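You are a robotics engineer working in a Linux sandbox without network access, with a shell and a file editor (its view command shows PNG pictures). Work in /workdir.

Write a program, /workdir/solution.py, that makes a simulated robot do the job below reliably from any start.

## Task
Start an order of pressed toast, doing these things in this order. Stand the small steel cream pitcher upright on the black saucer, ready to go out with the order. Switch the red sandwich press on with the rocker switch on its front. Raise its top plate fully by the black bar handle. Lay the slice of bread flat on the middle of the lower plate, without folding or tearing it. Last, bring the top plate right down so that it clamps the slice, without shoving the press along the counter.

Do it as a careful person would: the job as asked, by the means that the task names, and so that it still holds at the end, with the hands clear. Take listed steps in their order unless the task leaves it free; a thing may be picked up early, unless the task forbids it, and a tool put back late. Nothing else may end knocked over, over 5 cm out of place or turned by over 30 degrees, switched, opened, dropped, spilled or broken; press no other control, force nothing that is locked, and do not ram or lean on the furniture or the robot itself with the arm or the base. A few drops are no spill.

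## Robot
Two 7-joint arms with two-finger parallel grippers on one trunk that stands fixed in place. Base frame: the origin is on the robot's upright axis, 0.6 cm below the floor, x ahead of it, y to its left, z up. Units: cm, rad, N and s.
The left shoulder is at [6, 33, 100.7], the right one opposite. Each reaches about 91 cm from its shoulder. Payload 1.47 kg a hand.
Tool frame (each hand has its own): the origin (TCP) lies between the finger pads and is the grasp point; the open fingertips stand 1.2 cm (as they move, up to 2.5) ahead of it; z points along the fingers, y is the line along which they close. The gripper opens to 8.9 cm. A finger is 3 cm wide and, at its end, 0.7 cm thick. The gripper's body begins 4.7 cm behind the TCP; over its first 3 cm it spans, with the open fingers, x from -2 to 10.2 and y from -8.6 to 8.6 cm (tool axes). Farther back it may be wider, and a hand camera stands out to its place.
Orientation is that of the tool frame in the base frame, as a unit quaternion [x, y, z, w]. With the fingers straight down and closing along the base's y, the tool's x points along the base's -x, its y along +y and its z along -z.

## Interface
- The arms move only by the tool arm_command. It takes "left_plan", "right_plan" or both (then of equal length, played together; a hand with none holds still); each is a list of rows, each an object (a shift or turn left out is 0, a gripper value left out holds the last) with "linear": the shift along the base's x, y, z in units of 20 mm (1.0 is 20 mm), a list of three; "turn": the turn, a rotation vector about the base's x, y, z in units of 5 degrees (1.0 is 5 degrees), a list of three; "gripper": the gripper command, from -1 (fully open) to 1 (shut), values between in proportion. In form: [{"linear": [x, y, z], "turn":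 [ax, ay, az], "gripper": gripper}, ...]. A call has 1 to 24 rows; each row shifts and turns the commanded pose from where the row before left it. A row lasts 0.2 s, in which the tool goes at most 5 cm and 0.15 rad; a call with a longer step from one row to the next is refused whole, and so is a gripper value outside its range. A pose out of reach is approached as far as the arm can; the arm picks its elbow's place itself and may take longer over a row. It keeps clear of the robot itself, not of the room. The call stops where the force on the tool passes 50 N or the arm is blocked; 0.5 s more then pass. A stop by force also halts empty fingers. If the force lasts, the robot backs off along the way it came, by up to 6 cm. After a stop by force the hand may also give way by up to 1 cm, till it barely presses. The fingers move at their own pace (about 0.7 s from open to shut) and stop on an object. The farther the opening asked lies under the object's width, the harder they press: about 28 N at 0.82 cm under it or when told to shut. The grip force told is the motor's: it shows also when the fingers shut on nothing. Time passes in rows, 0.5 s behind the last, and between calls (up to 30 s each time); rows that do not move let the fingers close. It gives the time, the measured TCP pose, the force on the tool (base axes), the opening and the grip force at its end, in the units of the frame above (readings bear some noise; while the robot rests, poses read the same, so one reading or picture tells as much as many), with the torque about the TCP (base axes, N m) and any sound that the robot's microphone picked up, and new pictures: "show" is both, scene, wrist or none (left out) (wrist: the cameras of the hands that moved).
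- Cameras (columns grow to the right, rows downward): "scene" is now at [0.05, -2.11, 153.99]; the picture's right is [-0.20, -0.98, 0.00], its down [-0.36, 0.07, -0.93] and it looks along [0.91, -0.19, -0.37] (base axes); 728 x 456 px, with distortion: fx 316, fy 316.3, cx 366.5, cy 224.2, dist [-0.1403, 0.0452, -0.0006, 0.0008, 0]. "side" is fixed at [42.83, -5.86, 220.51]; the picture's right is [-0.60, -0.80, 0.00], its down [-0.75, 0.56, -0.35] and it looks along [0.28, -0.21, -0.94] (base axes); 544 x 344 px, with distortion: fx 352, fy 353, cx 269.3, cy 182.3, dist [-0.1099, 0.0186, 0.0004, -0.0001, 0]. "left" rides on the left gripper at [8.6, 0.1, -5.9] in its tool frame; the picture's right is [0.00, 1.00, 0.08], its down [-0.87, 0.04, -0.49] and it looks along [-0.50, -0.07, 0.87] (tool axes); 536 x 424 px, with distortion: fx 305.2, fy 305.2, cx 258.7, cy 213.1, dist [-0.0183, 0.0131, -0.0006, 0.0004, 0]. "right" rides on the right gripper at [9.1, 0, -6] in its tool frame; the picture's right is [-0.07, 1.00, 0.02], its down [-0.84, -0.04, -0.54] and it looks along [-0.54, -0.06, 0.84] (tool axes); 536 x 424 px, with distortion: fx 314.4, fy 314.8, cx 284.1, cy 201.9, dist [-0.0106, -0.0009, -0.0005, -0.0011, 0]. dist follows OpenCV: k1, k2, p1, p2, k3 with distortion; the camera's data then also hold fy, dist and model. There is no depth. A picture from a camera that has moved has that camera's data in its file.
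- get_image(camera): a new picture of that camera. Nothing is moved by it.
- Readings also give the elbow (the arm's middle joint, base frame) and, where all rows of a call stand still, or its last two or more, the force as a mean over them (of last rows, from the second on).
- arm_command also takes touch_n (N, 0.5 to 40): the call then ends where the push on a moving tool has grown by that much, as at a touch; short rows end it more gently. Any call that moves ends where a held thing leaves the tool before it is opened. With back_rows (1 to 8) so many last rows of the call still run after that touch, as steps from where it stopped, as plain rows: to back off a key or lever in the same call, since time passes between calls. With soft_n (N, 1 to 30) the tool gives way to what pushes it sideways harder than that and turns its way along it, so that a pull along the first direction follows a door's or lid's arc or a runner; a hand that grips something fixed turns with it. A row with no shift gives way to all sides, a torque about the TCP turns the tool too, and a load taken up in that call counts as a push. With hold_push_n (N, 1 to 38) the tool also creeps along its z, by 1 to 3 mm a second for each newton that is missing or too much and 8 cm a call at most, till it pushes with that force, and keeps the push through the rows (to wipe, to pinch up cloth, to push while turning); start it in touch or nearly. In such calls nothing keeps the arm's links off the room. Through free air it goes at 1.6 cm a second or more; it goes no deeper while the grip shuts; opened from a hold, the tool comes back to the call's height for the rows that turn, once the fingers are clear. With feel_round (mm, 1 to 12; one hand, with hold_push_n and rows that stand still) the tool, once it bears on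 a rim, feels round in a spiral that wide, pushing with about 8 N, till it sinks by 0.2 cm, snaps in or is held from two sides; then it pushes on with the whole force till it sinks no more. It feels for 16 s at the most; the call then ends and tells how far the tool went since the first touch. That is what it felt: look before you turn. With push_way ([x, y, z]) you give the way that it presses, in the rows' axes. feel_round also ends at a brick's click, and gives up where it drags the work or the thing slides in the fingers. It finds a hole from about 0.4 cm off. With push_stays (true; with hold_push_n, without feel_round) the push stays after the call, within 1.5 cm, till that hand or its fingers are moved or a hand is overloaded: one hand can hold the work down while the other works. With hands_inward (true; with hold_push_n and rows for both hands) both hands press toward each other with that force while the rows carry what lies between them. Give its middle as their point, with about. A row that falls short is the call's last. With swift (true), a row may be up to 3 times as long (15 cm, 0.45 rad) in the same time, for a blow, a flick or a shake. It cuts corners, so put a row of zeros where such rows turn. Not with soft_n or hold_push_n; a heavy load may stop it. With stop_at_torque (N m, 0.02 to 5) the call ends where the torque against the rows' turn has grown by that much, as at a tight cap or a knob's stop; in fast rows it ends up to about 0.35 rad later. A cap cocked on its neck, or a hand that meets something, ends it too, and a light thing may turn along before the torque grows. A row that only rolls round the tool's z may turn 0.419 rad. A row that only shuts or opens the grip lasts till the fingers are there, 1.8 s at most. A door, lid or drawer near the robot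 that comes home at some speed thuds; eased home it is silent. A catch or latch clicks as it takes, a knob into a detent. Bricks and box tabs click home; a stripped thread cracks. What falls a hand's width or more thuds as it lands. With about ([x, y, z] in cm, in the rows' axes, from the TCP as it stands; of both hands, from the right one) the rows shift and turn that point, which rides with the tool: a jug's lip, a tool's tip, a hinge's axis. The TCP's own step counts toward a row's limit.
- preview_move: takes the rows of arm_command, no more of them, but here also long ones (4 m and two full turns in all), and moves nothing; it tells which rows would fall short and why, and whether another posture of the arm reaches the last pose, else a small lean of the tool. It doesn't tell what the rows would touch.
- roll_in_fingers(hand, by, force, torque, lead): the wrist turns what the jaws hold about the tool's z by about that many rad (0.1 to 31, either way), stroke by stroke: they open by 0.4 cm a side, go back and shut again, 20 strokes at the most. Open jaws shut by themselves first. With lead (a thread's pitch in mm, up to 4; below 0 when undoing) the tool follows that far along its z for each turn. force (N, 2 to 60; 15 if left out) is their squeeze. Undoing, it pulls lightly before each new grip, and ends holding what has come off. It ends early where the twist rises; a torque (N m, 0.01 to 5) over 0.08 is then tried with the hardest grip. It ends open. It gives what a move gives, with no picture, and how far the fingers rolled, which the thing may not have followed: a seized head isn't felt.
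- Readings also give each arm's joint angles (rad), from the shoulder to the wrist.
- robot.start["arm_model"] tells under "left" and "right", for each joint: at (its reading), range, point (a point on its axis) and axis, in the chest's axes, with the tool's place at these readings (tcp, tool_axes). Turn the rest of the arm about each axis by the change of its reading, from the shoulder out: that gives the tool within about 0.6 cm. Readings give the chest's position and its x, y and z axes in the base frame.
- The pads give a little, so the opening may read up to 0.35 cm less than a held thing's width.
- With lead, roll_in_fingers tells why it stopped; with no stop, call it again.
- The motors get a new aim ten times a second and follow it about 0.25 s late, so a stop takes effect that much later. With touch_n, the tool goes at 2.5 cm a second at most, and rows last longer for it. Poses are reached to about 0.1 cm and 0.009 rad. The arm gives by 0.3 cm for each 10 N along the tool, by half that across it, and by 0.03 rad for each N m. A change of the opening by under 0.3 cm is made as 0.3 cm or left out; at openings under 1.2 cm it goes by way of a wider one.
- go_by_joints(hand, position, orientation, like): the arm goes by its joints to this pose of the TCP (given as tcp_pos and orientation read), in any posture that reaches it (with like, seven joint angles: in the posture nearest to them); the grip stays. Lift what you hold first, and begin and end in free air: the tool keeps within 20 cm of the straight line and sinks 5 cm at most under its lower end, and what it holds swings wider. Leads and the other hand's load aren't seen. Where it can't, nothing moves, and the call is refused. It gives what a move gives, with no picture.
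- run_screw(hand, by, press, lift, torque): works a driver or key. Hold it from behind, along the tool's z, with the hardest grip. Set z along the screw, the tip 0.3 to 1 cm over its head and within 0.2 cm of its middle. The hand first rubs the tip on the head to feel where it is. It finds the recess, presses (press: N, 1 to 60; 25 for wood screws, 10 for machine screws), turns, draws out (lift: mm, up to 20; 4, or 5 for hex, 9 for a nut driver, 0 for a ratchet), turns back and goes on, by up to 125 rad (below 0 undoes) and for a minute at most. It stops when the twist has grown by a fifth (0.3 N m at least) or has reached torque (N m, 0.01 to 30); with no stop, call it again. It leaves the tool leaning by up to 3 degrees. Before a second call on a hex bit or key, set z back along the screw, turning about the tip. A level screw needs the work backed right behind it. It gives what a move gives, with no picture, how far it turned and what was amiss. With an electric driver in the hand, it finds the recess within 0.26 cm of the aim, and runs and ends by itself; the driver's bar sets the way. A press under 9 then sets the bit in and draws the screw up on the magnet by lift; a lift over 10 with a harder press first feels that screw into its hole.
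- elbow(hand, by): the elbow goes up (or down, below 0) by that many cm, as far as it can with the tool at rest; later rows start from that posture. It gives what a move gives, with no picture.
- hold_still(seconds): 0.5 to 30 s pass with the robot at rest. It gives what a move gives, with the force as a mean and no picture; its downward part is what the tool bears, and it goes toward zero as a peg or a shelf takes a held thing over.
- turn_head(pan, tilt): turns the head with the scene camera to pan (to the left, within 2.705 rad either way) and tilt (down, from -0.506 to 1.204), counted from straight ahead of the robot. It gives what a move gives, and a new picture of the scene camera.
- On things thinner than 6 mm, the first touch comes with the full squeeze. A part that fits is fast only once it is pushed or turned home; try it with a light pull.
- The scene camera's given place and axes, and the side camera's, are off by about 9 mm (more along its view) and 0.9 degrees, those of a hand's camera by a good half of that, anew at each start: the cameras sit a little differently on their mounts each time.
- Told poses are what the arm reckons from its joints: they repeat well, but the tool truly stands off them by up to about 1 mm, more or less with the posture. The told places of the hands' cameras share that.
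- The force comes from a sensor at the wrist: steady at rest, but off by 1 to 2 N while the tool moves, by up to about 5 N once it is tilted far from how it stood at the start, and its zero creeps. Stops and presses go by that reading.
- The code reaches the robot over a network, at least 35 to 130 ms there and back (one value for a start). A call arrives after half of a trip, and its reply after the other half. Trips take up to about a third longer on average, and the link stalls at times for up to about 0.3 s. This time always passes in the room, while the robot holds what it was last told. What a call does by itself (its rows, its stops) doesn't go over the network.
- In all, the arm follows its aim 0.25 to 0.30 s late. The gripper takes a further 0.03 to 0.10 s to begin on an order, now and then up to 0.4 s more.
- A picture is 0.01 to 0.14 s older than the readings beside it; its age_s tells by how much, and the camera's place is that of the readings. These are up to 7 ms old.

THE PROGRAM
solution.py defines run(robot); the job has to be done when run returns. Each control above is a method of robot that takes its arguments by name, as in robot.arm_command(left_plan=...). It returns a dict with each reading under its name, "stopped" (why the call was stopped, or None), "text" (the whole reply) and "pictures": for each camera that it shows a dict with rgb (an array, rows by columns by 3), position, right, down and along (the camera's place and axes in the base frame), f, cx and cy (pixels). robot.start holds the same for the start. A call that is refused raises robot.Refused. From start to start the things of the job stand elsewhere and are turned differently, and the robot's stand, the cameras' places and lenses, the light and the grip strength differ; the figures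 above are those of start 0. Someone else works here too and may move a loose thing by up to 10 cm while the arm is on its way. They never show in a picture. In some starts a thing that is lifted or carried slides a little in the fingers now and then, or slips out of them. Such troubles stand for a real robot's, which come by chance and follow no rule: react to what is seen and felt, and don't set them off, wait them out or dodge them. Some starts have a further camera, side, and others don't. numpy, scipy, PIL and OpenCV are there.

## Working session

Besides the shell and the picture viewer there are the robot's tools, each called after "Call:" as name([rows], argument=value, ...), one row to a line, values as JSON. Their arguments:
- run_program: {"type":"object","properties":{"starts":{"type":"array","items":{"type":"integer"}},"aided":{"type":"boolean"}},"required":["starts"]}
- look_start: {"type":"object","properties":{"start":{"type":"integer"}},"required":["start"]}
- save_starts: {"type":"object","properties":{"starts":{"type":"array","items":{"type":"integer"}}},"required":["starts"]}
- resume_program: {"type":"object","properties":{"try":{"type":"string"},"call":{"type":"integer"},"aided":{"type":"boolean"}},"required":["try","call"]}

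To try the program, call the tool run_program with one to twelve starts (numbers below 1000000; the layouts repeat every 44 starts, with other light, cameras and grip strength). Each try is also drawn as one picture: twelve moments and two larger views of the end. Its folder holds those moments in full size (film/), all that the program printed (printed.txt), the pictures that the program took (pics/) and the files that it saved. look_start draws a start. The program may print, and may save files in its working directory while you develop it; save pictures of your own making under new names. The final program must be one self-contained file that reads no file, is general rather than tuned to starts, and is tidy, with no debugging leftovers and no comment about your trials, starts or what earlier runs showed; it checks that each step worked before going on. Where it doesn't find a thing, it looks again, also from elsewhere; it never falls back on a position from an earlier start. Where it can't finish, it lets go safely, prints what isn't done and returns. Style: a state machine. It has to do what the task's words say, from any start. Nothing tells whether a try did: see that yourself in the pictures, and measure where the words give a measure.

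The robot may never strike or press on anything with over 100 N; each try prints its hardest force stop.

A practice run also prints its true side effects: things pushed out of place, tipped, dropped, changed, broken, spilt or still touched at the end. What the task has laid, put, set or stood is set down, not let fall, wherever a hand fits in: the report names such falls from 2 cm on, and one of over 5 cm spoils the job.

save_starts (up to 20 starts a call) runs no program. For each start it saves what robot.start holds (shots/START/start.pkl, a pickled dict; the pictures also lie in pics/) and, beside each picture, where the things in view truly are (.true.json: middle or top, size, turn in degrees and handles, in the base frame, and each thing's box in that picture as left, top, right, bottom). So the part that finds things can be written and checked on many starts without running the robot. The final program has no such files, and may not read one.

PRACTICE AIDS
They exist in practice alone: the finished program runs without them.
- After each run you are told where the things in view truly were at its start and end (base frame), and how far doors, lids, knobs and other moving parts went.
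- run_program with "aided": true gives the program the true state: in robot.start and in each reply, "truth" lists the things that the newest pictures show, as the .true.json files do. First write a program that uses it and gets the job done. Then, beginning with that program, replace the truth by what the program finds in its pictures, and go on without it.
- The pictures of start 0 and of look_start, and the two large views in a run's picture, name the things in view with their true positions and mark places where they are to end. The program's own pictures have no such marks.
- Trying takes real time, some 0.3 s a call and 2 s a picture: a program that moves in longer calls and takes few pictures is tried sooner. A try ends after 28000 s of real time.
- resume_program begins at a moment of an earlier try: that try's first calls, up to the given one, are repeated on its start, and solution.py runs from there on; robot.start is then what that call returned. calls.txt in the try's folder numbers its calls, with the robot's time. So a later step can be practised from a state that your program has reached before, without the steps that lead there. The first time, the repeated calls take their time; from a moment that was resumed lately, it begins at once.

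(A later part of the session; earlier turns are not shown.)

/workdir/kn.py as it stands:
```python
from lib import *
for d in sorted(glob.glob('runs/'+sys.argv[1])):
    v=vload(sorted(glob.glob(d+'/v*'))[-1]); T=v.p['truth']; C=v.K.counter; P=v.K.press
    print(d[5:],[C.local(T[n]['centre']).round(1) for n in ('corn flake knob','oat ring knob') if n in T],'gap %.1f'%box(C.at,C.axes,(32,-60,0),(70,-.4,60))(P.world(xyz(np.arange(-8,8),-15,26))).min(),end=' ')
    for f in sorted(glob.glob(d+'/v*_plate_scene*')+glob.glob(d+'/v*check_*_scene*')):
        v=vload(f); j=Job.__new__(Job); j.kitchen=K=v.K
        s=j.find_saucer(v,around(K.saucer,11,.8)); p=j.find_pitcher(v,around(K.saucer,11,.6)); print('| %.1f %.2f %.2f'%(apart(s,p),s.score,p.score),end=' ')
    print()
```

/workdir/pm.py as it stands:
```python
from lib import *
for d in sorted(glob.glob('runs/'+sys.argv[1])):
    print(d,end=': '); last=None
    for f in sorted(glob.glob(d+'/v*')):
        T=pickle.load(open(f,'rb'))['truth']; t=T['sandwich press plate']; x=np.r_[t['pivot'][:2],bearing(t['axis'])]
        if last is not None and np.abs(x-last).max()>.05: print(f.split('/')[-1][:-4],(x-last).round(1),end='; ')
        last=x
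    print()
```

Call:
run_program(starts=[0,6,57,60,5,7,15,17], aided=true)

```text
start 0: the program ran to its end; ended at 314 s after 176 calls; force stops 0; side effects: none; picture: runs/019_start0/film.png
truly, at the start (base frame, cm): cream pitcher middle [82.3, -12.5, 96.5], turned 81.0 degrees; saucer middle [68.0, 5.8, 93.1], turned -33.0 degrees; sandwich press switch middle [62.8, -49.0, 94.8], turned to -7.0 degrees (shut -7.0, open 7.0); sandwich press plate middle [74.3, -38.0, 101.3], turned to -0.0 degrees (shut 0.0, open 100.0); slice of bread middle [68.5, -13.2, 92.7]; batter cup middle [68.0, 24.6, 97.5], turned -96.0 degrees
truly, at the end (base frame, cm): cream pitcher middle [68.5, 7.2, 97.4], turned 74.0 degrees; saucer middle [68.0, 5.8, 93.1], turned -33.0 degrees; sandwich press switch middle [61.9, -48.9, 94.8], turned to 7.0 degrees (shut -7.0, open 7.0); sandwich press plate middle [73.4, -38.0, 101.3], turned to -0.0 degrees (shut 0.0, open 100.0); slice of bread middle [68.5, -13.2, 92.7]; sugar pourer middle [26.9, -94.0, 142.3], turned 176.0 degrees; sugar pourer middle [36.0, -93.7, 142.3], turned 147.0 degrees; sugar pourer lid middle [36.0, -93.6, 148.6], turned to -0.0 degrees (shut 0.0, open 100.0); sugar pourer middle [44.5, -93.3, 142.3], turned -171.0 degrees; sugar pourer lid middle [44.5, -93.2, 148.6], turned to -0.0 degrees (shut 0.0, open 100.0); sugar pourer middle [53.4, -93.1, 142.3], turned -152.0 degrees; sugar pourer lid middle [53.4, -93.1, 148.6], turned to -0.0 degrees (shut 0.0, open 100.0); sugar pourer middle [36.3, -103.1, 142.3], turned -177.0 degrees
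truly, parts that move: sandwich press switch turns from -7 (shut) to 7 (open) degrees: -7 at the start, -7 to 7 on the way, 7 at the end; sandwich press plate turns from 0 (shut) to 100 (open) degrees: -0 at the start, -0 to 0.4 on the way, -0 at the end; waffle baker switch turns from -24 (shut) to 24 (open) degrees: -24 at the start, -24 to -24 on the way, -24 at the end; sugar pourer lid turns from 0 (shut) to 100 (open) degrees: -0 at the start, -0 to -0 on the way, -0 at the end; sugar pourer lid turns from 0 (shut) to 100 (open) degrees: -0 at the start, -0 to -0 on the way, -0 at the end; sugar pourer lid turns from 0 (shut) to 100 (open) degrees: -0 at the start, -0 to -0 on the way, -0 at the end; oat ring knob turns from 0 (shut) to 300 (open) degrees: 0 at the start, 0 to 0 on the way, 0 at the end; soup kettle heat dial turns from 210 (shut) to 0 (open) degrees: 210 at the start, 210 to 210 on the way, 210 at the end
Not done: the top plate was not raised; the slice is not on the lower plate; the top plate is not down on the slice.

start 6: the program ran to its end; ended at 160 s after 91 calls; force stops 0; side effects: none; picture: runs/019_start6/film.png
truly, at the start (base frame, cm): cream pitcher middle [57.0, 18.0, 95.2], turned 91.0 degrees; saucer middle [45.0, 35.7, 91.8], turned -95.0 degrees; sandwich press switch middle [42.3, -20.5, 93.7], turned to -7.0 degrees (shut -7.0, open 7.0); sandwich press plate middle [52.5, -8.4, 100.1], turned to -0.0 degrees (shut 0.0, open 100.0); slice of bread middle [39.3, 16.9, 91.4]; sugar pourer middle [29.1, -55.3, 140.9], turned -150.0 degrees; sugar pourer middle [20.2, -55.8, 140.9], turned -169.0 degrees; grape bin lid middle [24.2, -63.5, 117.2], turned to -0.0 degrees (shut 0.0, open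 85.0); oat ring knob middle [64.8, -30.7, 117.2], turned to 0.0 degrees (shut 0.0, open 300.0); soup kettle lid middle [75.8, 29.2, 123.2], turned -54.0 degrees; sugar pourer lid middle [29.1, -55.2, 147.0], turned to -0.0 degrees (shut 0.0, open 100.0); bowl middle [49.4, -38.1, 93.1], turned -138.0 degrees; soup kettle heat dial middle [61.7, 18.9, 95.9], turned to 210.0 degrees (shut 210.0, open 0.0); sugar pourer middle [11.7, -56.5, 140.9], turned 149.0 degrees; berry bin lid middle [13.0, -64.3, 117.2], turned to -0.0 degrees (shut 0.0, open 85.0); corn flake knob middle [66.2, -50.7, 117.2], turned to 0.0 degrees (shut 0.0, open 300.0)
truly, at the end (base frame, cm): cream pitcher middle [44.8, 37.3, 96.1], turned 91.0 degrees; saucer middle [45.0, 35.7, 91.8], turned -95.0 degrees; sandwich press switch middle [47.8, -22.2, 93.6], turned to 7.0 degrees (shut -7.0, open 7.0); sandwich press plate middle [55.4, -8.3, 100.1], turned to -0.0 degrees (shut 0.0, open 100.0); slice of bread middle [39.3, 16.9, 91.4]; sandwich press middle [57.7, -7.7, 94.2], turned -73.0 degrees; oat ring knob middle [64.8, -30.7, 117.2], turned to 0.0 degrees (shut 0.0, open 300.0); bowl middle [49.4, -38.1, 93.1], turned -138.0 degrees; soup kettle heat dial middle [61.7, 18.9, 95.9], turned to 210.0 degrees (shut 210.0, open 0.0)
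truly, parts that move: sandwich press switch turns from -7 (shut) to 7 (open) degrees: -7 at the start, -7 to 7 on the way, 7 at the end; sandwich press plate turns from 0 (shut) to 100 (open) degrees: -0 at the start, -0 to -0 on the way, -0 at the end; grape bin lid turns from 0 (shut) to 85 (open) degrees: -0 at the start, -0 to -0 on the way, -0 at the end; oat ring knob turns from 0 (shut) to 300 (open) degrees: 0 at the start, 0 to 0 on the way, 0 at the end; sugar pourer lid turns from 0 (shut) to 100 (open) degrees: -0 at the start, -0 to -0 on the way, -0 at the end; soup kettle heat dial turns from 210 (shut) to 0 (open) degrees: 210 at the start, 210 to 210 on the way, 210 at the end; berry bin lid turns from 0 (shut) to 85 (open) degrees: -0 at the start, -0 to -0 on the way, -0 at the end; corn flake knob turns from 0 (shut) to 300 (open) degrees: 0 at the start, 0 to 0 on the way, 0 at the end
check_raised: the hand's camera does not find the press
check_raised: the hand's camera does not find the press
check_raised: the hand's camera does not find the press
check_raised: the hand's camera does not find the press

start 57: the program ran to its end; ended at 270 s after 151 calls; force stops 0; side effects: none; picture: runs/019_start57/film.png
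truly, at the start (base frame, cm): cream pitcher middle [79.7, 12.3, 95.3], turned 87.0 degrees; saucer middle [62.4, 34.1, 91.9], turned -132.0 degrees; sandwich press switch middle [55.3, -19.8, 93.6], turned to -7.0 degrees (shut -7.0, open 7.0); sandwich press plate middle [68.9, -11.7, 100.1], turned to -0.0 degrees (shut 0.0, open 100.0); slice of bread middle [57.4, 13.1, 91.4]; sugar pourer middle [32.9, -60.0, 141.5], turned -176.0 degrees; sugar pourer middle [24.4, -59.6, 141.5], turned 142.0 degrees; sugar pourer middle [41.8, -60.6, 141.5], turned -157.0 degrees; grape bin lid middle [35.9, -68.1, 117.3], turned to -0.0 degrees (shut 0.0, open 85.0); berry bin lid middle [24.7, -67.5, 117.3], turned to -0.0 degrees (shut 0.0, open 85.0); sugar pourer middle [15.3, -59.2, 141.5], turned 171.0 degrees; sugar pourer lid middle [32.9, -59.9, 148.3], turned to -0.0 degrees (shut 0.0, open 100.0); sugar pourer lid middle [24.4, -59.6, 148.3], turned to -0.0 degrees (shut 0.0, open 100.0); sugar pourer lid middle [41.8, -60.6, 148.3], turned to -0.0 degrees (shut 0.0, open 100.0); orange bin lid middle [13.5, -66.9, 117.3], turned to -0.0 degrees (shut 0.0, open 85.0); sugar pourer middle [6.9, -58.6, 141.5], turned 173.0 degrees
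truly, at the end (base frame, cm): cream pitcher middle [62.3, 35.9, 96.2], turned 93.0 degrees; saucer middle [62.4, 34.1, 91.9], turned -132.0 degrees; sandwich press switch middle [56.2, -20.7, 93.5], turned to 7.0 degrees (shut -7.0, open 7.0); sandwich press plate middle [69.4, -12.1, 100.1], turned to -0.0 degrees (shut 0.0, open 100.0); slice of bread middle [57.4, 13.1, 91.4]
truly, parts that move: sandwich press switch turns from -7 (shut) to 7 (open) degrees: -7 at the start, -7 to 7 on the way, 7 at the end; sandwich press plate turns from 0 (shut) to 100 (open) degrees: -0 at the start, -0 to -0 on the way, -0 at the end; grape bin lid turns from 0 (shut) to 85 (open) degrees: -0 at the start, -0 to -0 on the way, -0 at the end; berry bin lid turns from 0 (shut) to 85 (open) degrees: -0 at the start, -0 to -0 on the way, -0 at the end; sugar pourer lid turns from 0 (shut) to 100 (open) degrees: -0 at the start, -0 to -0 on the way, -0 at the end; sugar pourer lid turns from 0 (shut) to 100 (open) degrees: -0 at the start, -0 to -0 on the way, -0 at the end; sugar pourer lid turns from 0 (shut) to 100 (open) degrees: -0 at the start, -0 to -0 on the way, -0 at the end; orange bin lid turns from 0 (shut) to 85 (open) degrees: -0 at the start, -0 to -0 on the way, -0 at the end
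Not done: the top plate was not raised; the slice is not on the lower plate; the top plate is not down on the slice.

start 60: the program ran to its end; ended at 270 s after 135 calls; force stops 0; side effects: none; picture: runs/019_start60/film.png
truly, at the start (base frame, cm): cream pitcher middle [78.1, 15.0, 96.7], turned 87.0 degrees; saucer middle [62.7, 33.1, 93.3], turned 48.0 degrees; sandwich press switch middle [63.2, -25.0, 95.0], turned to -7.0 degrees (shut -7.0, open 7.0); sandwich press plate middle [70.6, -11.0, 101.5], turned to -0.0 degrees (shut 0.0, open 100.0); slice of bread middle [64.6, 14.5, 92.9]; batter cup middle [57.6, 50.6, 97.7], turned -80.0 degrees; sugar pourer middle [34.5, -64.9, 142.3], turned 151.0 degrees; sugar pourer middle [43.0, -63.8, 142.3], turned -166.0 degrees; sugar pourer middle [25.4, -65.9, 142.3], turned -179.0 degrees; berry jam portion middle [38.0, -70.7, 112.1], turned 174.0 degrees; sugar pourer middle [51.8, -63.0, 142.3], turned -148.0 degrees; berry bin lid middle [36.1, -72.6, 118.7], turned to -0.0 degrees (shut 0.0, open 85.0); sugar pourer lid middle [34.5, -64.8, 148.3], turned to -0.0 degrees (shut 0.0, open 100.0); grape jelly portion middle [47.1, -69.9, 112.1], turned -170.0 degrees; sugar pourer lid middle [42.9, -63.7, 148.3], turned to -0.0 degrees (shut 0.0, open 100.0); grape bin lid middle [47.3, -71.6, 120.8], turned to 16.1 degrees (shut 0.0, open 85.0)
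truly, at the end (base frame, cm): cream pitcher middle [63.0, 34.8, 97.6], turned 88.0 degrees; saucer middle [62.7, 33.1, 93.3], turned 48.0 degrees; sandwich press plate middle [70.6, -11.0, 101.9], turned to 1.8 degrees (shut 0.0, open 100.0); slice of bread middle [70.2, -11.0, 98.7]; left tea wall cupboard door middle [31.9, -48.2, 192.7], turned to 0.0 degrees (shut 0.0, open 90.0); bran flakes box middle [90.8, 49.1, 157.4], turned -83.0 degrees; sugar pourer lid middle [42.9, -63.7, 148.3], turned to -0.0 degrees (shut 0.0, open 100.0); sugar pourer lid middle [34.5, -64.8, 148.3], turned to -0.0 degrees (shut 0.0, open 100.0); sugar pourer lid middle [51.8, -62.9, 148.3], turned to -0.0 degrees (shut 0.0, open 100.0)
truly, parts that move: sandwich press switch turns from -7 (shut) to 7 (open) degrees: -7 at the start, -7 to 7 on the way, 7 at the end; sandwich press plate turns from 0 (shut) to 100 (open) degrees: -0 at the start, -0 to 100 on the way, 1.8 at the end; berry bin lid turns from 0 (shut) to 85 (open) degrees: -0 at the start, -0 to -0 on the way, -0 at the end; sugar pourer lid turns from 0 (shut) to 100 (open) degrees: -0 at the start, -0 to -0 on the way, -0 at the end; sugar pourer lid turns from 0 (shut) to 100 (open) degrees: -0 at the start, -0 to -0 on the way, -0 at the end; grape bin lid turns from 0 (shut) to 85 (open) degrees: 16.1 at the start, 16.1 to 16.1 on the way, 16.1 at the end; sugar pourer lid turns from 0 (shut) to 100 (open) degrees: -0 at the start, -0 to -0 on the way, -0 at the end; sugar pourer lid turns from 0 (shut) to 100 (open) degrees: -0 at the start, -0 to -0 on the way, -0 at the end
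Done: the pitcher is on the saucer, and the press is on and shut on the slice.

start 5: the program ran to its end; ended at 400 s after 198 calls; force stops 0; side effects: none; picture: runs/019_start5/film.png
truly, at the start (base frame, cm): cream pitcher middle [67.7, -39.3, 95.4], turned 65.0 degrees; saucer middle [71.9, -14.1, 92.0], turned -139.0 degrees; sandwich press plate middle [45.5, -54.1, 100.2], turned to -0.0 degrees (shut 0.0, open 100.0); slice of bread middle [53.7, -26.0, 91.6]
truly, at the end (base frame, cm): cream pitcher middle [73.4, -9.7, 96.3], turned 118.0 degrees; saucer middle [73.8, -10.9, 92.0], turned -147.0 degrees; sandwich press switch middle [29.8, -56.6, 93.7], turned to 7.0 degrees (shut -7.0, open 7.0); sandwich press plate middle [45.5, -54.2, 100.6], turned to 1.7 degrees (shut 0.0, open 100.0); slice of bread middle [45.3, -54.3, 97.4]
truly, parts that move: sandwich press plate turns from 0 (shut) to 100 (open) degrees: -0 at the start, -0 to 100 on the way, 1.7 at the end; sandwich press switch turns from -7 (shut) to 7 (open) degrees: -7 at the start, -7 to 7 on the way, 7 at the end; soup kettle heat dial turns from 210 (shut) to 0 (open) degrees: 210 at the start, 210 to 210 on the way, 210 at the end; soup drawer slides from 0 (shut) to 340 (open) mm: 62.9 at the start, 62.9 to 62.9 on the way, 62.9 at the end; waffle drawer slides from 0 (shut) to 340 (open) mm: 0 at the start, 0 to 0 on the way, 0 at the end; waffle baker lid turns from 0 (shut) to 100 (open) degrees: -0 at the start, -0 to -0 on the way, -0 at the end; oat ring knob turns from 0 (shut) to 300 (open) degrees: 0 at the start, 0 to 0 on the way, 0 at the end; corn flake knob turns from 0 (shut) to 300 (open) degrees: 0 at the start, 0 to 0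 on the way, 0 at the end
move_pitcher: stopped in row 8 (right hand): the held thing left the tool; the commanded pose is now the measured one
move_pitcher: the hand fell short
move_pitcher: the fingers met something on the way to the pitcher
Done: the pitcher is on the saucer, and the press is on and shut on the slice.

start 7: the program ran to its end; ended at 311 s after 157 calls; force stops 0; side effects: none; picture: runs/019_start7/film.png
truly, at the start (base frame, cm): cream pitcher middle [73.3, 15.1, 96.7], turned 74.0 degrees; saucer middle [56.0, 35.9, 93.3], turned -176.0 degrees; sandwich press switch middle [52.4, -24.0, 95.0], turned to -7.0 degrees (shut -7.0, open 7.0); sandwich press plate middle [61.5, -11.1, 101.5], turned to -0.0 degrees (shut 0.0, open 100.0); slice of bread middle [52.8, 16.7, 92.9]; sugar pourer middle [32.9, -55.8, 142.9], turned -159.0 degrees; sugar pourer middle [24.0, -54.8, 142.9], turned -178.0 degrees; grape bin lid middle [26.7, -63.3, 120.8], turned to 15.6 degrees (shut 0.0, open 85.0); grape jelly portion middle [26.9, -61.6, 112.2], turned -2.0 degrees; berry jam portion middle [17.9, -60.5, 112.2], turned 149.0 degrees; sugar pourer middle [15.5, -54.1, 142.9], turned 140.0 degrees; berry bin lid middle [15.5, -62.2, 120.3], turned to 11.6 degrees (shut 0.0, open 85.0); bowl middle [52.9, -42.4, 94.6], turned 104.0 degrees; sugar pourer middle [6.4, -53.3, 142.9], turned 169.0 degrees; oat ring knob middle [72.0, -37.2, 118.8], turned to 0.0 degrees (shut 0.0, open 300.0); orange bin lid middle [4.4, -61.0, 118.8], turned to -0.0 degrees (shut 0.0, open 85.0)
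truly, at the end (base frame, cm): cream pitcher middle [56.0, 37.2, 97.6], turned 74.0 degrees; saucer middle [56.0, 35.9, 93.3], turned -176.0 degrees; sandwich press switch middle [52.4, -24.0, 95.0], turned to 7.0 degrees (shut -7.0, open 7.0); sandwich press plate middle [61.6, -11.1, 102.0], turned to 1.9 degrees (shut 0.0, open 100.0); slice of bread middle [61.2, -11.4, 98.8]; second sandwich press plate top [62.2, -11.0, 98.1], turned -79.0 degrees; oat ring hopper lid middle [83.6, -38.2, 154.0], turned 85.0 degrees; sugar pourer middle [32.9, -55.8, 142.9], turned -159.0 degrees; corn flake hopper lid middle [81.8, -58.2, 154.0], turned 85.0 degrees; right spice wall cupboard door middle [51.4, -40.3, 192.8], turned to 0.0 degrees (shut 0.0, open 90.0); sugar pourer middle [24.0, -54.8, 142.9], turned -178.0 degrees; oat ring knob middle [72.0, -37.2, 118.8], turned to 0.0 degrees (shut 0.0, open 300.0)
truly, parts that move: sandwich press switch turns from -7 (shut) to 7 (open) degrees: -7 at the start, -7 to 7 on the way, 7 at the end; sandwich press plate turns from 0 (shut) to 100 (open) degrees: -0 at the start, -0 to 100 on the way, 1.9 at the end; grape bin lid turns from 0 (shut) to 85 (open) degrees: 15.6 at the start, 15.6 to 15.6 on the way, 15.6 at the end; berry bin lid turns from 0 (shut) to 85 (open) degrees: 11.6 at the start, 11.6 to 11.6 on the way, 11.6 at the end; oat ring knob turns from 0 (shut) to 300 (open) degrees: 0 at the start, 0 to 0 on the way, 0 at the end; orange bin lid turns from 0 (shut) to 85 (open) degrees: -0 at the start, -0 to -0 on the way, -0 at the end; corn flake knob turns from 0 (shut) to 300 (open) degrees: 0 at the start, 0 to 0 on the way, 0 at the end; right spice wall cupboard door turns from 0 (shut) to 90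 (open) degrees: 0 at the start, 0 to 0 on the way, 0 at the end
switch_on: stopped (right hand): the arm was blocked; the commanded pose is now the measured one
Done: the pitcher is on the saucer, and the press is on and shut on the slice.

start 15: the program ran to its end; ended at 241 s after 125 calls; force stops 0; side effects: none; picture: runs/019_start15/film.png
truly, at the start (base frame, cm): cream pitcher middle [59.3, -47.7, 94.9], turned 49.0 degrees; saucer middle [61.3, -28.9, 91.5], turned -50.0 degrees; sandwich press switch middle [22.5, -63.6, 93.2], turned to -7.0 degrees (shut -7.0, open 7.0); sandwich press plate middle [38.1, -60.7, 99.7], turned to -0.0 degrees (shut 0.0, open 100.0); slice of bread middle [51.1, -39.0, 91.1]
truly, at the end (base frame, cm): cream pitcher middle [62.6, -27.9, 95.8], turned 49.0 degrees; saucer middle [61.3, -28.9, 91.5], turned -50.0 degrees; sandwich press switch middle [20.8, -61.4, 93.2], turned to 7.0 degrees (shut -7.0, open 7.0); sandwich press plate middle [36.6, -60.1, 100.2], turned to 1.8 degrees (shut 0.0, open 100.0); slice of bread middle [36.2, -59.9, 96.9]; sandwich press middle [38.3, -61.6, 93.8], turned -129.0 degrees
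truly, parts that move: sandwich press switch turns from -7 (shut) to 7 (open) degrees: -7 at the start, -7 to 7 on the way, 7 at the end; sandwich press plate turns from 0 (shut) to 100 (open) degrees: -0 at the start, -0 to 100 on the way, 1.8 at the end; oat ring knob turns from 0 (shut) to 300 (open) degrees: 0 at the start, 0 to 0 on the way, 0 at the end; soup drawer slides from 0 (shut) to 340 (open) mm: 0 at the start, 0 to 0 on the way, 0 at the end; soup kettle heat dial turns from 210 (shut) to 0 (open) degrees: 210 at the start, 210 to 210 on the way, 210 at the end; cereal drawer slides from 0 (shut) to 340 (open) mm: 0 at the start, 0 to 0 on the way, 0 at the end; corn flake knob turns from 0 (shut) to 300 (open) degrees: 0 at the start, 0 to 0 on the way, 0 at the end; grape bin lid turns from 0 (shut) to 85 (open) degrees: -0 at the start, -0 to -0 on the way, -0 at the end
Done: the pitcher is on the saucer, and the press is on and shut on the slice.

start 17: the program ran to its end; ended at 257 s after 133 calls; force stops 0; side effects: none; picture: runs/019_start17/film.png
truly, at the start (base frame, cm): cream pitcher middle [72.8, 19.9, 96.8], turned 92.0 degrees; saucer middle [61.0, 42.4, 93.4], turned -163.0 degrees; sandwich press switch middle [50.2, -16.1, 95.1], turned to -7.0 degrees (shut -7.0, open 7.0); sandwich press plate middle [61.0, -4.5, 101.6], turned to -0.0 degrees (shut 0.0, open 100.0); slice of bread middle [59.9, 21.2, 92.9]; sugar pourer middle [25.2, -54.6, 142.8], turned -180.0 degrees; sugar pourer middle [34.0, -55.9, 142.8], turned -161.0 degrees; sugar pourer middle [16.7, -53.7, 142.8], turned 138.0 degrees; berry bin lid middle [16.5, -61.6, 118.8], turned to -0.0 degrees (shut 0.0, open 85.0); sugar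 pourer lid middle [25.2, -54.6, 149.2], turned to -0.0 degrees (shut 0.0, open 100.0); sugar pourer lid middle [34.0, -55.8, 149.2], turned to -0.0 degrees (shut 0.0, open 100.0); bowl middle [54.6, -30.8, 94.7], turned 160.0 degrees; sugar pourer middle [7.7, -52.6, 142.8], turned 168.0 degrees; sugar pourer middle [33.0, -65.0, 142.8], turned 161.0 degrees; orange bin lid middle [5.4, -60.3, 118.8], turned to -0.0 degrees (shut 0.0, open 85.0); oat ring knob middle [73.7, -38.5, 118.8], turned to 0.0 degrees (shut 0.0, open 300.0)
truly, at the end (base frame, cm): cream pitcher middle [61.1, 44.0, 97.7], turned 92.0 degrees; saucer middle [61.0, 42.4, 93.4], turned -163.0 degrees; sandwich press switch middle [50.2, -16.1, 95.0], turned to 7.0 degrees (shut -7.0, open 7.0); sandwich press plate middle [61.1, -4.5, 102.0], turned to 1.7 degrees (shut 0.0, open 100.0); slice of bread middle [60.5, -4.0, 98.8]; second sandwich press plate top [61.6, -4.5, 98.1], turned -87.0 degrees; oat ring knob middle [73.7, -38.5, 118.8], turned to 0.0 degrees (shut 0.0, open 300.0); sugar pourer middle [34.0, -55.9, 142.8], turned -161.0 degrees; sugar pourer lid middle [34.0, -55.8, 149.2], turned to -0.0 degrees (shut 0.0, open 100.0); sugar pourer middle [25.2, -54.6, 142.8], turned -180.0 degrees; corn flake knob middle [71.3, -58.4, 118.8], turned to 0.0 degrees (shut 0.0, open 300.0); oat ring hopper lid middle [85.2, -39.9, 154.1], turned 83.0 degrees; sugar pourer lid middle [25.2, -54.6, 149.2], turned to -0.0 degrees (shut 0.0, open 100.0); sugar pourer middle [33.0, -65.0, 142.8], turned 161.0 degrees; sugar pourer middle [16.7, -53.7, 142.8], turned 138.0 degrees; corn flake hopper lid middle [82.8, -59.8, 154.1], turned 83.0 degrees
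truly, parts that move: sandwich press switch turns from -7 (shut) to 7 (open) degrees: -7 at the start, -7 to 7 on the way, 7 at the end; sandwich press plate turns from 0 (shut) to 100 (open) degrees: -0 at the start, -0 to 100 on the way, 1.7 at the end; berry bin lid turns from 0 (shut) to 85 (open) degrees: -0 at the start, -0 to -0 on the way, -0 at the end; sugar pourer lid turns from 0 (shut) to 100 (open) degrees: -0 at the start, -0 to -0 on the way, -0 at the end; sugar pourer lid turns from 0 (shut) to 100 (open) degrees: -0 at the start, -0 to -0 on the way, -0 at the end; orange bin lid turns from 0 (shut) to 85 (open) degrees: -0 at the start, -0 to -0 on the way, -0 at the end; oat ring knob turns from 0 (shut) to 300 (open) degrees: 0 at the start, 0 to 0 on the way, 0 at the end; corn flake knob turns from 0 (shut) to 300 (open) degrees: 0 at the start, 0 to 0 on the way, 0 at the end
Done: the pitcher is on the saucer, and the press is on and shut on the slice.
```

```bash
cd /workdir && cat > lg.sh <<'E'
#!/bin/bash
# lg.sh run from-pattern nlines
grep -v "fingers right\|fingers left\|posture off" runs/$1/log.txt | sed -n "/$2/,\$p" | head -$3 | tr -s ' ' | sed 's/; the commanded.*one//; s/stopped: stopped/stop/; s/ real .*//; s/np.float64//g' | cut -c1-130
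E
chmod +x lg.sh; ./lg.sh 019_start0 check_raised 27; echo; ./lg.sh 019_start6 check_raised 36 | grep -v "chose\|plate"; echo;  ./lg.sh 019_start57 check_raised 30 | grep -v "plate"
```

```text
== check_raised call 53 t 97.5
 plate 0.61 0.47 [0.61]
 chose right 0.12 [(0, 70)] [ 0.03 -0.32 -0.16 1.97 0.12 0.78 -0.26]
 found press <[ 88.65 -38.29 92.08] -0.2> 0.70 err [ 0.25 -0.19 0.03] 0.2
 headroom 6.3 overreach 1.3
== draw_press call 60 t 108.2
 chose right 2.11 (0, 20, 40, -90, 0, 0.5) [ 0.04 -0.25 -0.31 2.88 -0.33 -0.72 -1.48]
 drawn 1.4000000000000004 [13.1 0. -5.5]
== check_raised call 68 t 127.2
 plate 0.59 0.46 [0.59]
 chose right 0.12 [(0, 70)] [ 0.03 -0.32 -0.16 1.96 0.12 0.78 -0.26]
 found press <[ 87.79 -38.31 92.08] -0.3> 0.70 err [ 0.29 -0.21 0.03] 0.1
 headroom 6.4 overreach 0.5
== draw_press call 75 t 137.3
 chose right 2.14 (0, 20, 40, -90, 0, 0.5) [-0.01 -0.28 -0.27 2.91 -0.34 -0.71 -1.47]
 drawn 0.6000000000000001 [12.5 0.4 0.1]
== check_raised call 83 t 153.4
 plate 0.58 0.48 [0.58]
 chose right 0.12 [(0, 70)] [ 0. -0.35 -0.14 1.99 0.13 0.78 -0.27]
 found press <[ 87.8 -38.32 92.08] -0.3> 0.72 err [ 0.3 -0.22 0.03] 0.1
 headroom 6.4 overreach 0.5
== draw_press call 90 t 164.2
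 chose right 2.14 (0, 20, 40, -90, 0, 0.5) [-0. -0.28 -0.28 2.91 -0.34 -0.71 -1.47]
 drawn 0.6000000000000001 [12.4 0.5 0. ]
== check_raised call 98 t 179.9
 plate 0.58 0.48 [0.58]
 chose right 0.12 [(0, 70)] [ 0. -0.35 -0.14 1.99 0.13 0.78 -0.27]

== check_raised call 48 t 87.5
 found press <[66.76 -6.72 90.7 ] 5.9> 0.51 err [ 0.26 0.28 -0.05] 0.2
 headroom -1.6 overreach -16.4
== turn_press call 57 t 99.2
 stop in row 5 (right hand): TOUCH [array([-0.3, -0.5, 0.3])]
 turned 9.5 [-6.38 -5.27 1.5 ]
== check_raised call 63 t 116.0
 found press <[68.58 -4.04 90.7 ] 15.1> 0.50 err [ 0.18 0.76 -0.05] 1.1
check_raised: the hand's camera does not find the press
== check_raised call 68 t 122.7
 found press <[68.61 -4.04 90.7 ] 15.1> 0.50 err [ 0.21 0.76 -0.05] 1.1
check_raised: the hand's camera does not find the press
== check_raised call 72 t 128.2
 found press <[68.62 -4.03 90.7 ] 15.1> 0.50 err [ 0.22 0.77 -0.05] 1.1
check_raised: the hand's camera does not find the press
== check_raised call 76 t 133.7
 found press <[68.62 -4.06 90.7 ] 15.1> 0.51 err [ 0.22 0.74 -0.05] 1.1
 headroom -0.3 overreach -14.2
== turn_press call 80 t 139.3
 stop in row 3 (right hand): TOUCH [array([-0.5, -0.3, 0.4])]
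 turned 3.25 [-6.24 -2.77 1.9 ]
== check_raised call 86 t 153.4

== check_raised call 60 t 107.8
 chose right 0.11 [(0, 70)] [-0.35 -0.43 0.75 1.95 -0.05 0.84 0.51]
 found press <[ 82.83 -15.05 90.75] -13.6> 0.61 err [ 0.23 -0.05 0. ] -0.2
 headroom -0.2 overreach -5.7
== turn_press call 67 t 119.2
 chose right 1.56 [(-20, 55, -105)] [-0.52 -0.57 0.86 2.23 -0.07 0.91 -0.88]
 stop in row 7 (right hand): TOUCH [array([-0.2, 0. , -0.3])]
 turned 2.25 [-15.62 -3.48 4.5 ]
== check_raised call 73 t 134.0
 chose right 0.11 [(0, 70)] [-0.36 -0.42 0.75 1.95 -0.05 0.84 0.51]
 found press <[ 83.15 -14.83 90.75] -12.2> 0.63 err [ 0.15 -0.03 0. ] -0.4
 headroom 0.2 overreach -5.1
== turn_press call 78 t 139.4
 chose right 1.56 [(-20, 55, -105)] [-0.49 -0.54 0.81 2.24 -0.11 0.88 -0.89]
 stop in row 7 (right hand): TOUCH [array([-0.6, 0. , 0.1])]
 turned 1.5 [-12.42 -1.26 2.4 ]
== check_raised call 84 t 153.5
 chose right 0.12 [(0, 70)] [-0.36 -0.42 0.75 1.95 -0.05 0.84 0.51]
 found press <[ 83.33 -14.76 90.75] -11.6> 0.65 err [0.23 0.04 0. ] -0.1
 headroom 0.3 overreach -4.9
== turn_press call 89 t 159.0
 chose right 1.56 [(-20, 55, -105)] [-0.48 -0.53 0.8 2.25 -0.11 0.87 -0.9 ]
 stop in row 6 (right hand): TOUCH [array([-0.2, 0.1, 0. ])]
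 turned 1.0 [-12.33 -0.59 2.2 ]
== check_raised call 95 t 172.6
 chose right 0.12 [(0, 70)] [-0.37 -0.42 0.75 1.95 -0.05 0.84 0.5 ]
```

```bash
cd /workdir && python3 pm.py '019*' | sed 's/v[0-9]*_//g' | cut -c1-330; python3 kn.py '019*' | cut -c1-140; ./lg.sh 019_start6 switch_on 12;  ./lg.sh 019_start15 switch_on 14; ./lg.sh 019_start7 switch_on 9; ./lg.sh 019_start5 move_pitcher 60 | sed '/switch_on/,$d' | grep -v "chose.*\[(-\?[0-9]*, [0-9]*)\]"
```

```text
runs/019_start0: switch_on_right [0.1 0.  0.6]; check_raised_scene [-0.9  0.  -0.6]; 
runs/019_start15: check_lowered_scene [-2.4 -0.5 -5.8]; 
runs/019_start17: switch_on_right [0.1 0.  0. ]; 
runs/019_start5: 
runs/019_start57: check_raised_scene [0.4 0.2 1.2]; check_raised_scene [0.1 0.  0.6]; check_raised_scene [0.1 0.  0.6]; 
runs/019_start6: check_raised_scene [1.9 2.2 8.1]; check_raised_scene [0.5 0.6 2.9]; 
runs/019_start60: 
runs/019_start7: 
019_start0 [array([ 28.5, -30.1,  26.4]), array([ 29.1, -10.1,  26.4])] gap 6.6 | 0.6 0.50 0.79 | 0.7 0.51 0.78 | 0.7 0.51 0.77 | 0.6 0.50 0
019_start15 [array([ 31.8, -30.3,  26.4]), array([ 31.6, -10.3,  26.4])] gap 6.3 | 0.9 0.60 0.75 | 0.9 0.60 0.74 | 0.9 0.59 0.74 
019_start17 [array([ 31.4, -30.9,  26.5]), array([ 31.2, -10.9,  26.5])] gap 9.7 | 0.8 0.54 0.66 | 0.8 0.58 0.66 | 0.8 0.56 0.67 
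019_start5 [array([ 30.7, -30.5,  26.5]), array([ 30.7, -10.4,  26.5])] gap 11.9 | 0.9 0.56 0.70 | 0.8 0.59 0.69 | 0.8 0.59 0.69 
019_start57 [array([30. , -9.9, 26.5])] gap 0.5 | 0.5 0.52 0.71 | 0.5 0.52 0.70 | 0.5 0.52 0.70 | 0.5 0.54 0.69 | 0.6 0.53 0.70 | 0.6 0.53 0
019_start6 [array([ 30.4, -30.6,  26.5]), array([ 30.5, -10.5,  26.5])] gap 0.1 | 0.4 0.54 0.69 | 0.4 0.54 0.68 | 0.4 0.53 0.69 | 0.4 0.54 0
019_start60 [array([ 29.9, -30.8,  26.5]), array([ 30.1, -10.8,  26.5])] gap 4.8 | 0.7 0.55 0.70 | 0.7 0.59 0.69 | 0.6 0.56 0.72 
019_start7 [array([ 30.4, -30.5,  26.5]), array([ 30.5, -10.5,  26.5])] gap 3.2 | 0.5 0.50 0.68 | 0.5 0.52 0.69 | 0.5 0.52 0.68 
== switch_on call 34 t 65.4
 chose right 0.17 [(0, 70)] [ 0.23 -0.8 0.43 2.25 -0.07 1.01 0.58]
 found press <[66.7 -6.66 90.7 ] 6.0> 0.52 err [ 0.2 0.34 -0.05] 0.3
 chose right 3.57 [(40, 20, -45)] [-0.35 -0.08 -0.46 3.04 -1.69 -1.2 -0.59]
 lamp 1.4542046 0.0
 stop in row 10 (right hand): TOUCH [array([-1.2, -0.1, 0.2])]
 heard: click
 pushed 0.3 [-2.43 -0.15 -0.8 ] [ 0.91 0.05 -0. ]
 lamp 183.05664 0.0
== check_raised call 48 t 87.5
 plate 0.55 0.43 [0.55]
 chose right 0.11 [(0, 70)] [ 0.1 -0.85 0.49 2.25 0.05 1. 0.48]
== switch_on call 33 t 63.6
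 chose right 0.18 [(0, 70)] [-0.46 -1.24 -0.07 2.48 -0.24 1.19 0.24]
 found press <[ 49.96 -68.66 90.46] -33.8> 0.65 err [ 0.16 -0.16 0.11] -0.2
 chose right 2.7 [(30, 20, -45)] [-0.06 -0.8 -1.89 2.33 -2.66 -1. 0.16]
 lamp 2.1020126 0.0
 stop in row 10 (right hand): TOUCH [array([-2.7, -0.1, 0.3])]
 heard: click
 pushed 0.3 [-2.83 -1.53 -0.7 ] [ 0.94 -0.01 0.02]
 lamp 200.7021 0.0
== check_raised call 47 t 86.2
 plate 0.61 0.43 [0.61]
 chose right 0.16 [(0, 70)] [-0.46 -1.24 -0.07 2.48 -0.24 1.19 0.24]
 found press <[ 49.96 -68.71 90.46] -33.8> 0.64 err [ 0.16 -0.21 0.11] -0.2
 headroom 5.9 overreach -23.9
== switch_on call 39 t 76.4
 chose left 0.18 [(0, 70)] [ 1.13 0.05 -0.09 1.51 -0.63 1.18 1.08]
 found press <[75.35 -8.54 92.25] 11.1> 0.69 err [-0.05 -0.04 0. ] 0.3
 stop (right hand): the arm was blocked []
switch_on: stopped (right hand): the arm was blocked
== switch_on call 46 t 92.3
 chose right 0.15 [(0, 70)] [-0.19 -0.63 0.63 2.04 -0.01 0.97 0.56]
 found press <[75.28 -8.53 92.25] 10.7> 0.69 err [-0.12 -0.03 0. ] 0.0
 chose right 3.15 [(30, 20, -45)] [ 0.75 0.21 -1.37 2.77 -1.41 -1.35 -0.41]
== move_pitcher call 20 t 36.6
 chose right 3.16 [(90, 65, 9.0)] [-1.06 0.45 0.98 1.52 0.01 1.15 -1.08]
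 found pitcher <[ 67. -40.66 90.94] 63.0> 0.70 err [-0.04 0.05 0.04] -2.0
 stop in row 8 (right hand): the held thing left the tool [array([ 0.2, -0.4, 0. ])]
move_pitcher: stopped in row 8 (right hand): the held thing left the tool
== check_pitcher call 29 t 53.4
 found saucer <[ 72.07 -14.07 90.94] -0.0> 0.61 err [0.17 0.03 0.04] 0.0
 found pitcher <[ 65.24 -39.03 90.94] 69.0> 0.57 err [ 0.1 -0.18 0.04] 0.0
== move_pitcher call 32 t 57.8
 chose right 2.27 [(90, 65, 9.0)] [-1.12 0.34 1. 1.63 0.1 1.11 -1.11]
 found pitcher <[ 65.24 -38.71 90.94] 69.0> 0.74 err [0.1 0.14 0.04] 0.0
 found saucer <[ 73.66 -10.94 90.94] -0.0> 0.64 err [-0.14 -0.04 0.04] 0.0
 stop in row 3 (right hand): TOUCH [array([-0.3, -0.8, -0.9])]
move_pitcher: the hand fell short
== check_pitcher call 46 t 88.6
 found saucer <[ 73.97 -10.91 90.94] -0.0> 0.57 err [ 0.17 -0.01 0.04] 0.0
 found pitcher <[ 63.39 -42.32 90.94] 156.0> 0.60 err [ 0.35 -0.22 0.04] 33.0
== move_pitcher call 49 t 93.0
 chose right 4.91 [(72, 72, 9.0)] [-1.24 0.27 1.1 1.69 -0.03 1.09 -0.75]
 found pitcher <[ 63.15 -42.01 90.94] 123.0> 0.69 err [0.11 0.09 0.04] 0.0
 stop in row 12 (right hand): TOUCH [array([-0.5, -0.8, 1.3])]
move_pitcher: the fingers met something on the way to the pitcher
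== check_pitcher call 55 t 103.5
 found saucer <[ 73.99 -10.95 90.94] 0.0> 0.58 err [ 0.19 -0.05 0.04] 0.0
 found pitcher <[ 63.46 -42.3 90.94] 273.0> 0.60 err [ 0.33 -0.29 0.04] 151.0
== move_pitcher call 59 t 108.4
 chose right 2.7 [(90, 72, 9.0)] [-1.09 0.35 0.96 1.57 -0.01 1.22 -1.08]
 found pitcher <[ 63.15 -41.91 90.94] 120.0> 0.73 err [0.03 0.1 0.04] -2.0
 found saucer <[ 73.74 -10.79 90.94] -0.0> 0.54 err [-0.06 0.11 0.04] 0.0
 stop in row 13 (right hand): TOUCH [array([ 0. , -0.7, -1.9])]
 sunk -0.78
== check_pitcher call 71 t 133.4
 found saucer <[ 74.1 -11.07 90.94] 0.0> 0.50 err [ 0.3 -0.17 0.04] 0.0
 found pitcher <[ 74.34 -11.03 91.84] 123.0> 0.59 err [0.21 0.04 0.04] 5.0
```

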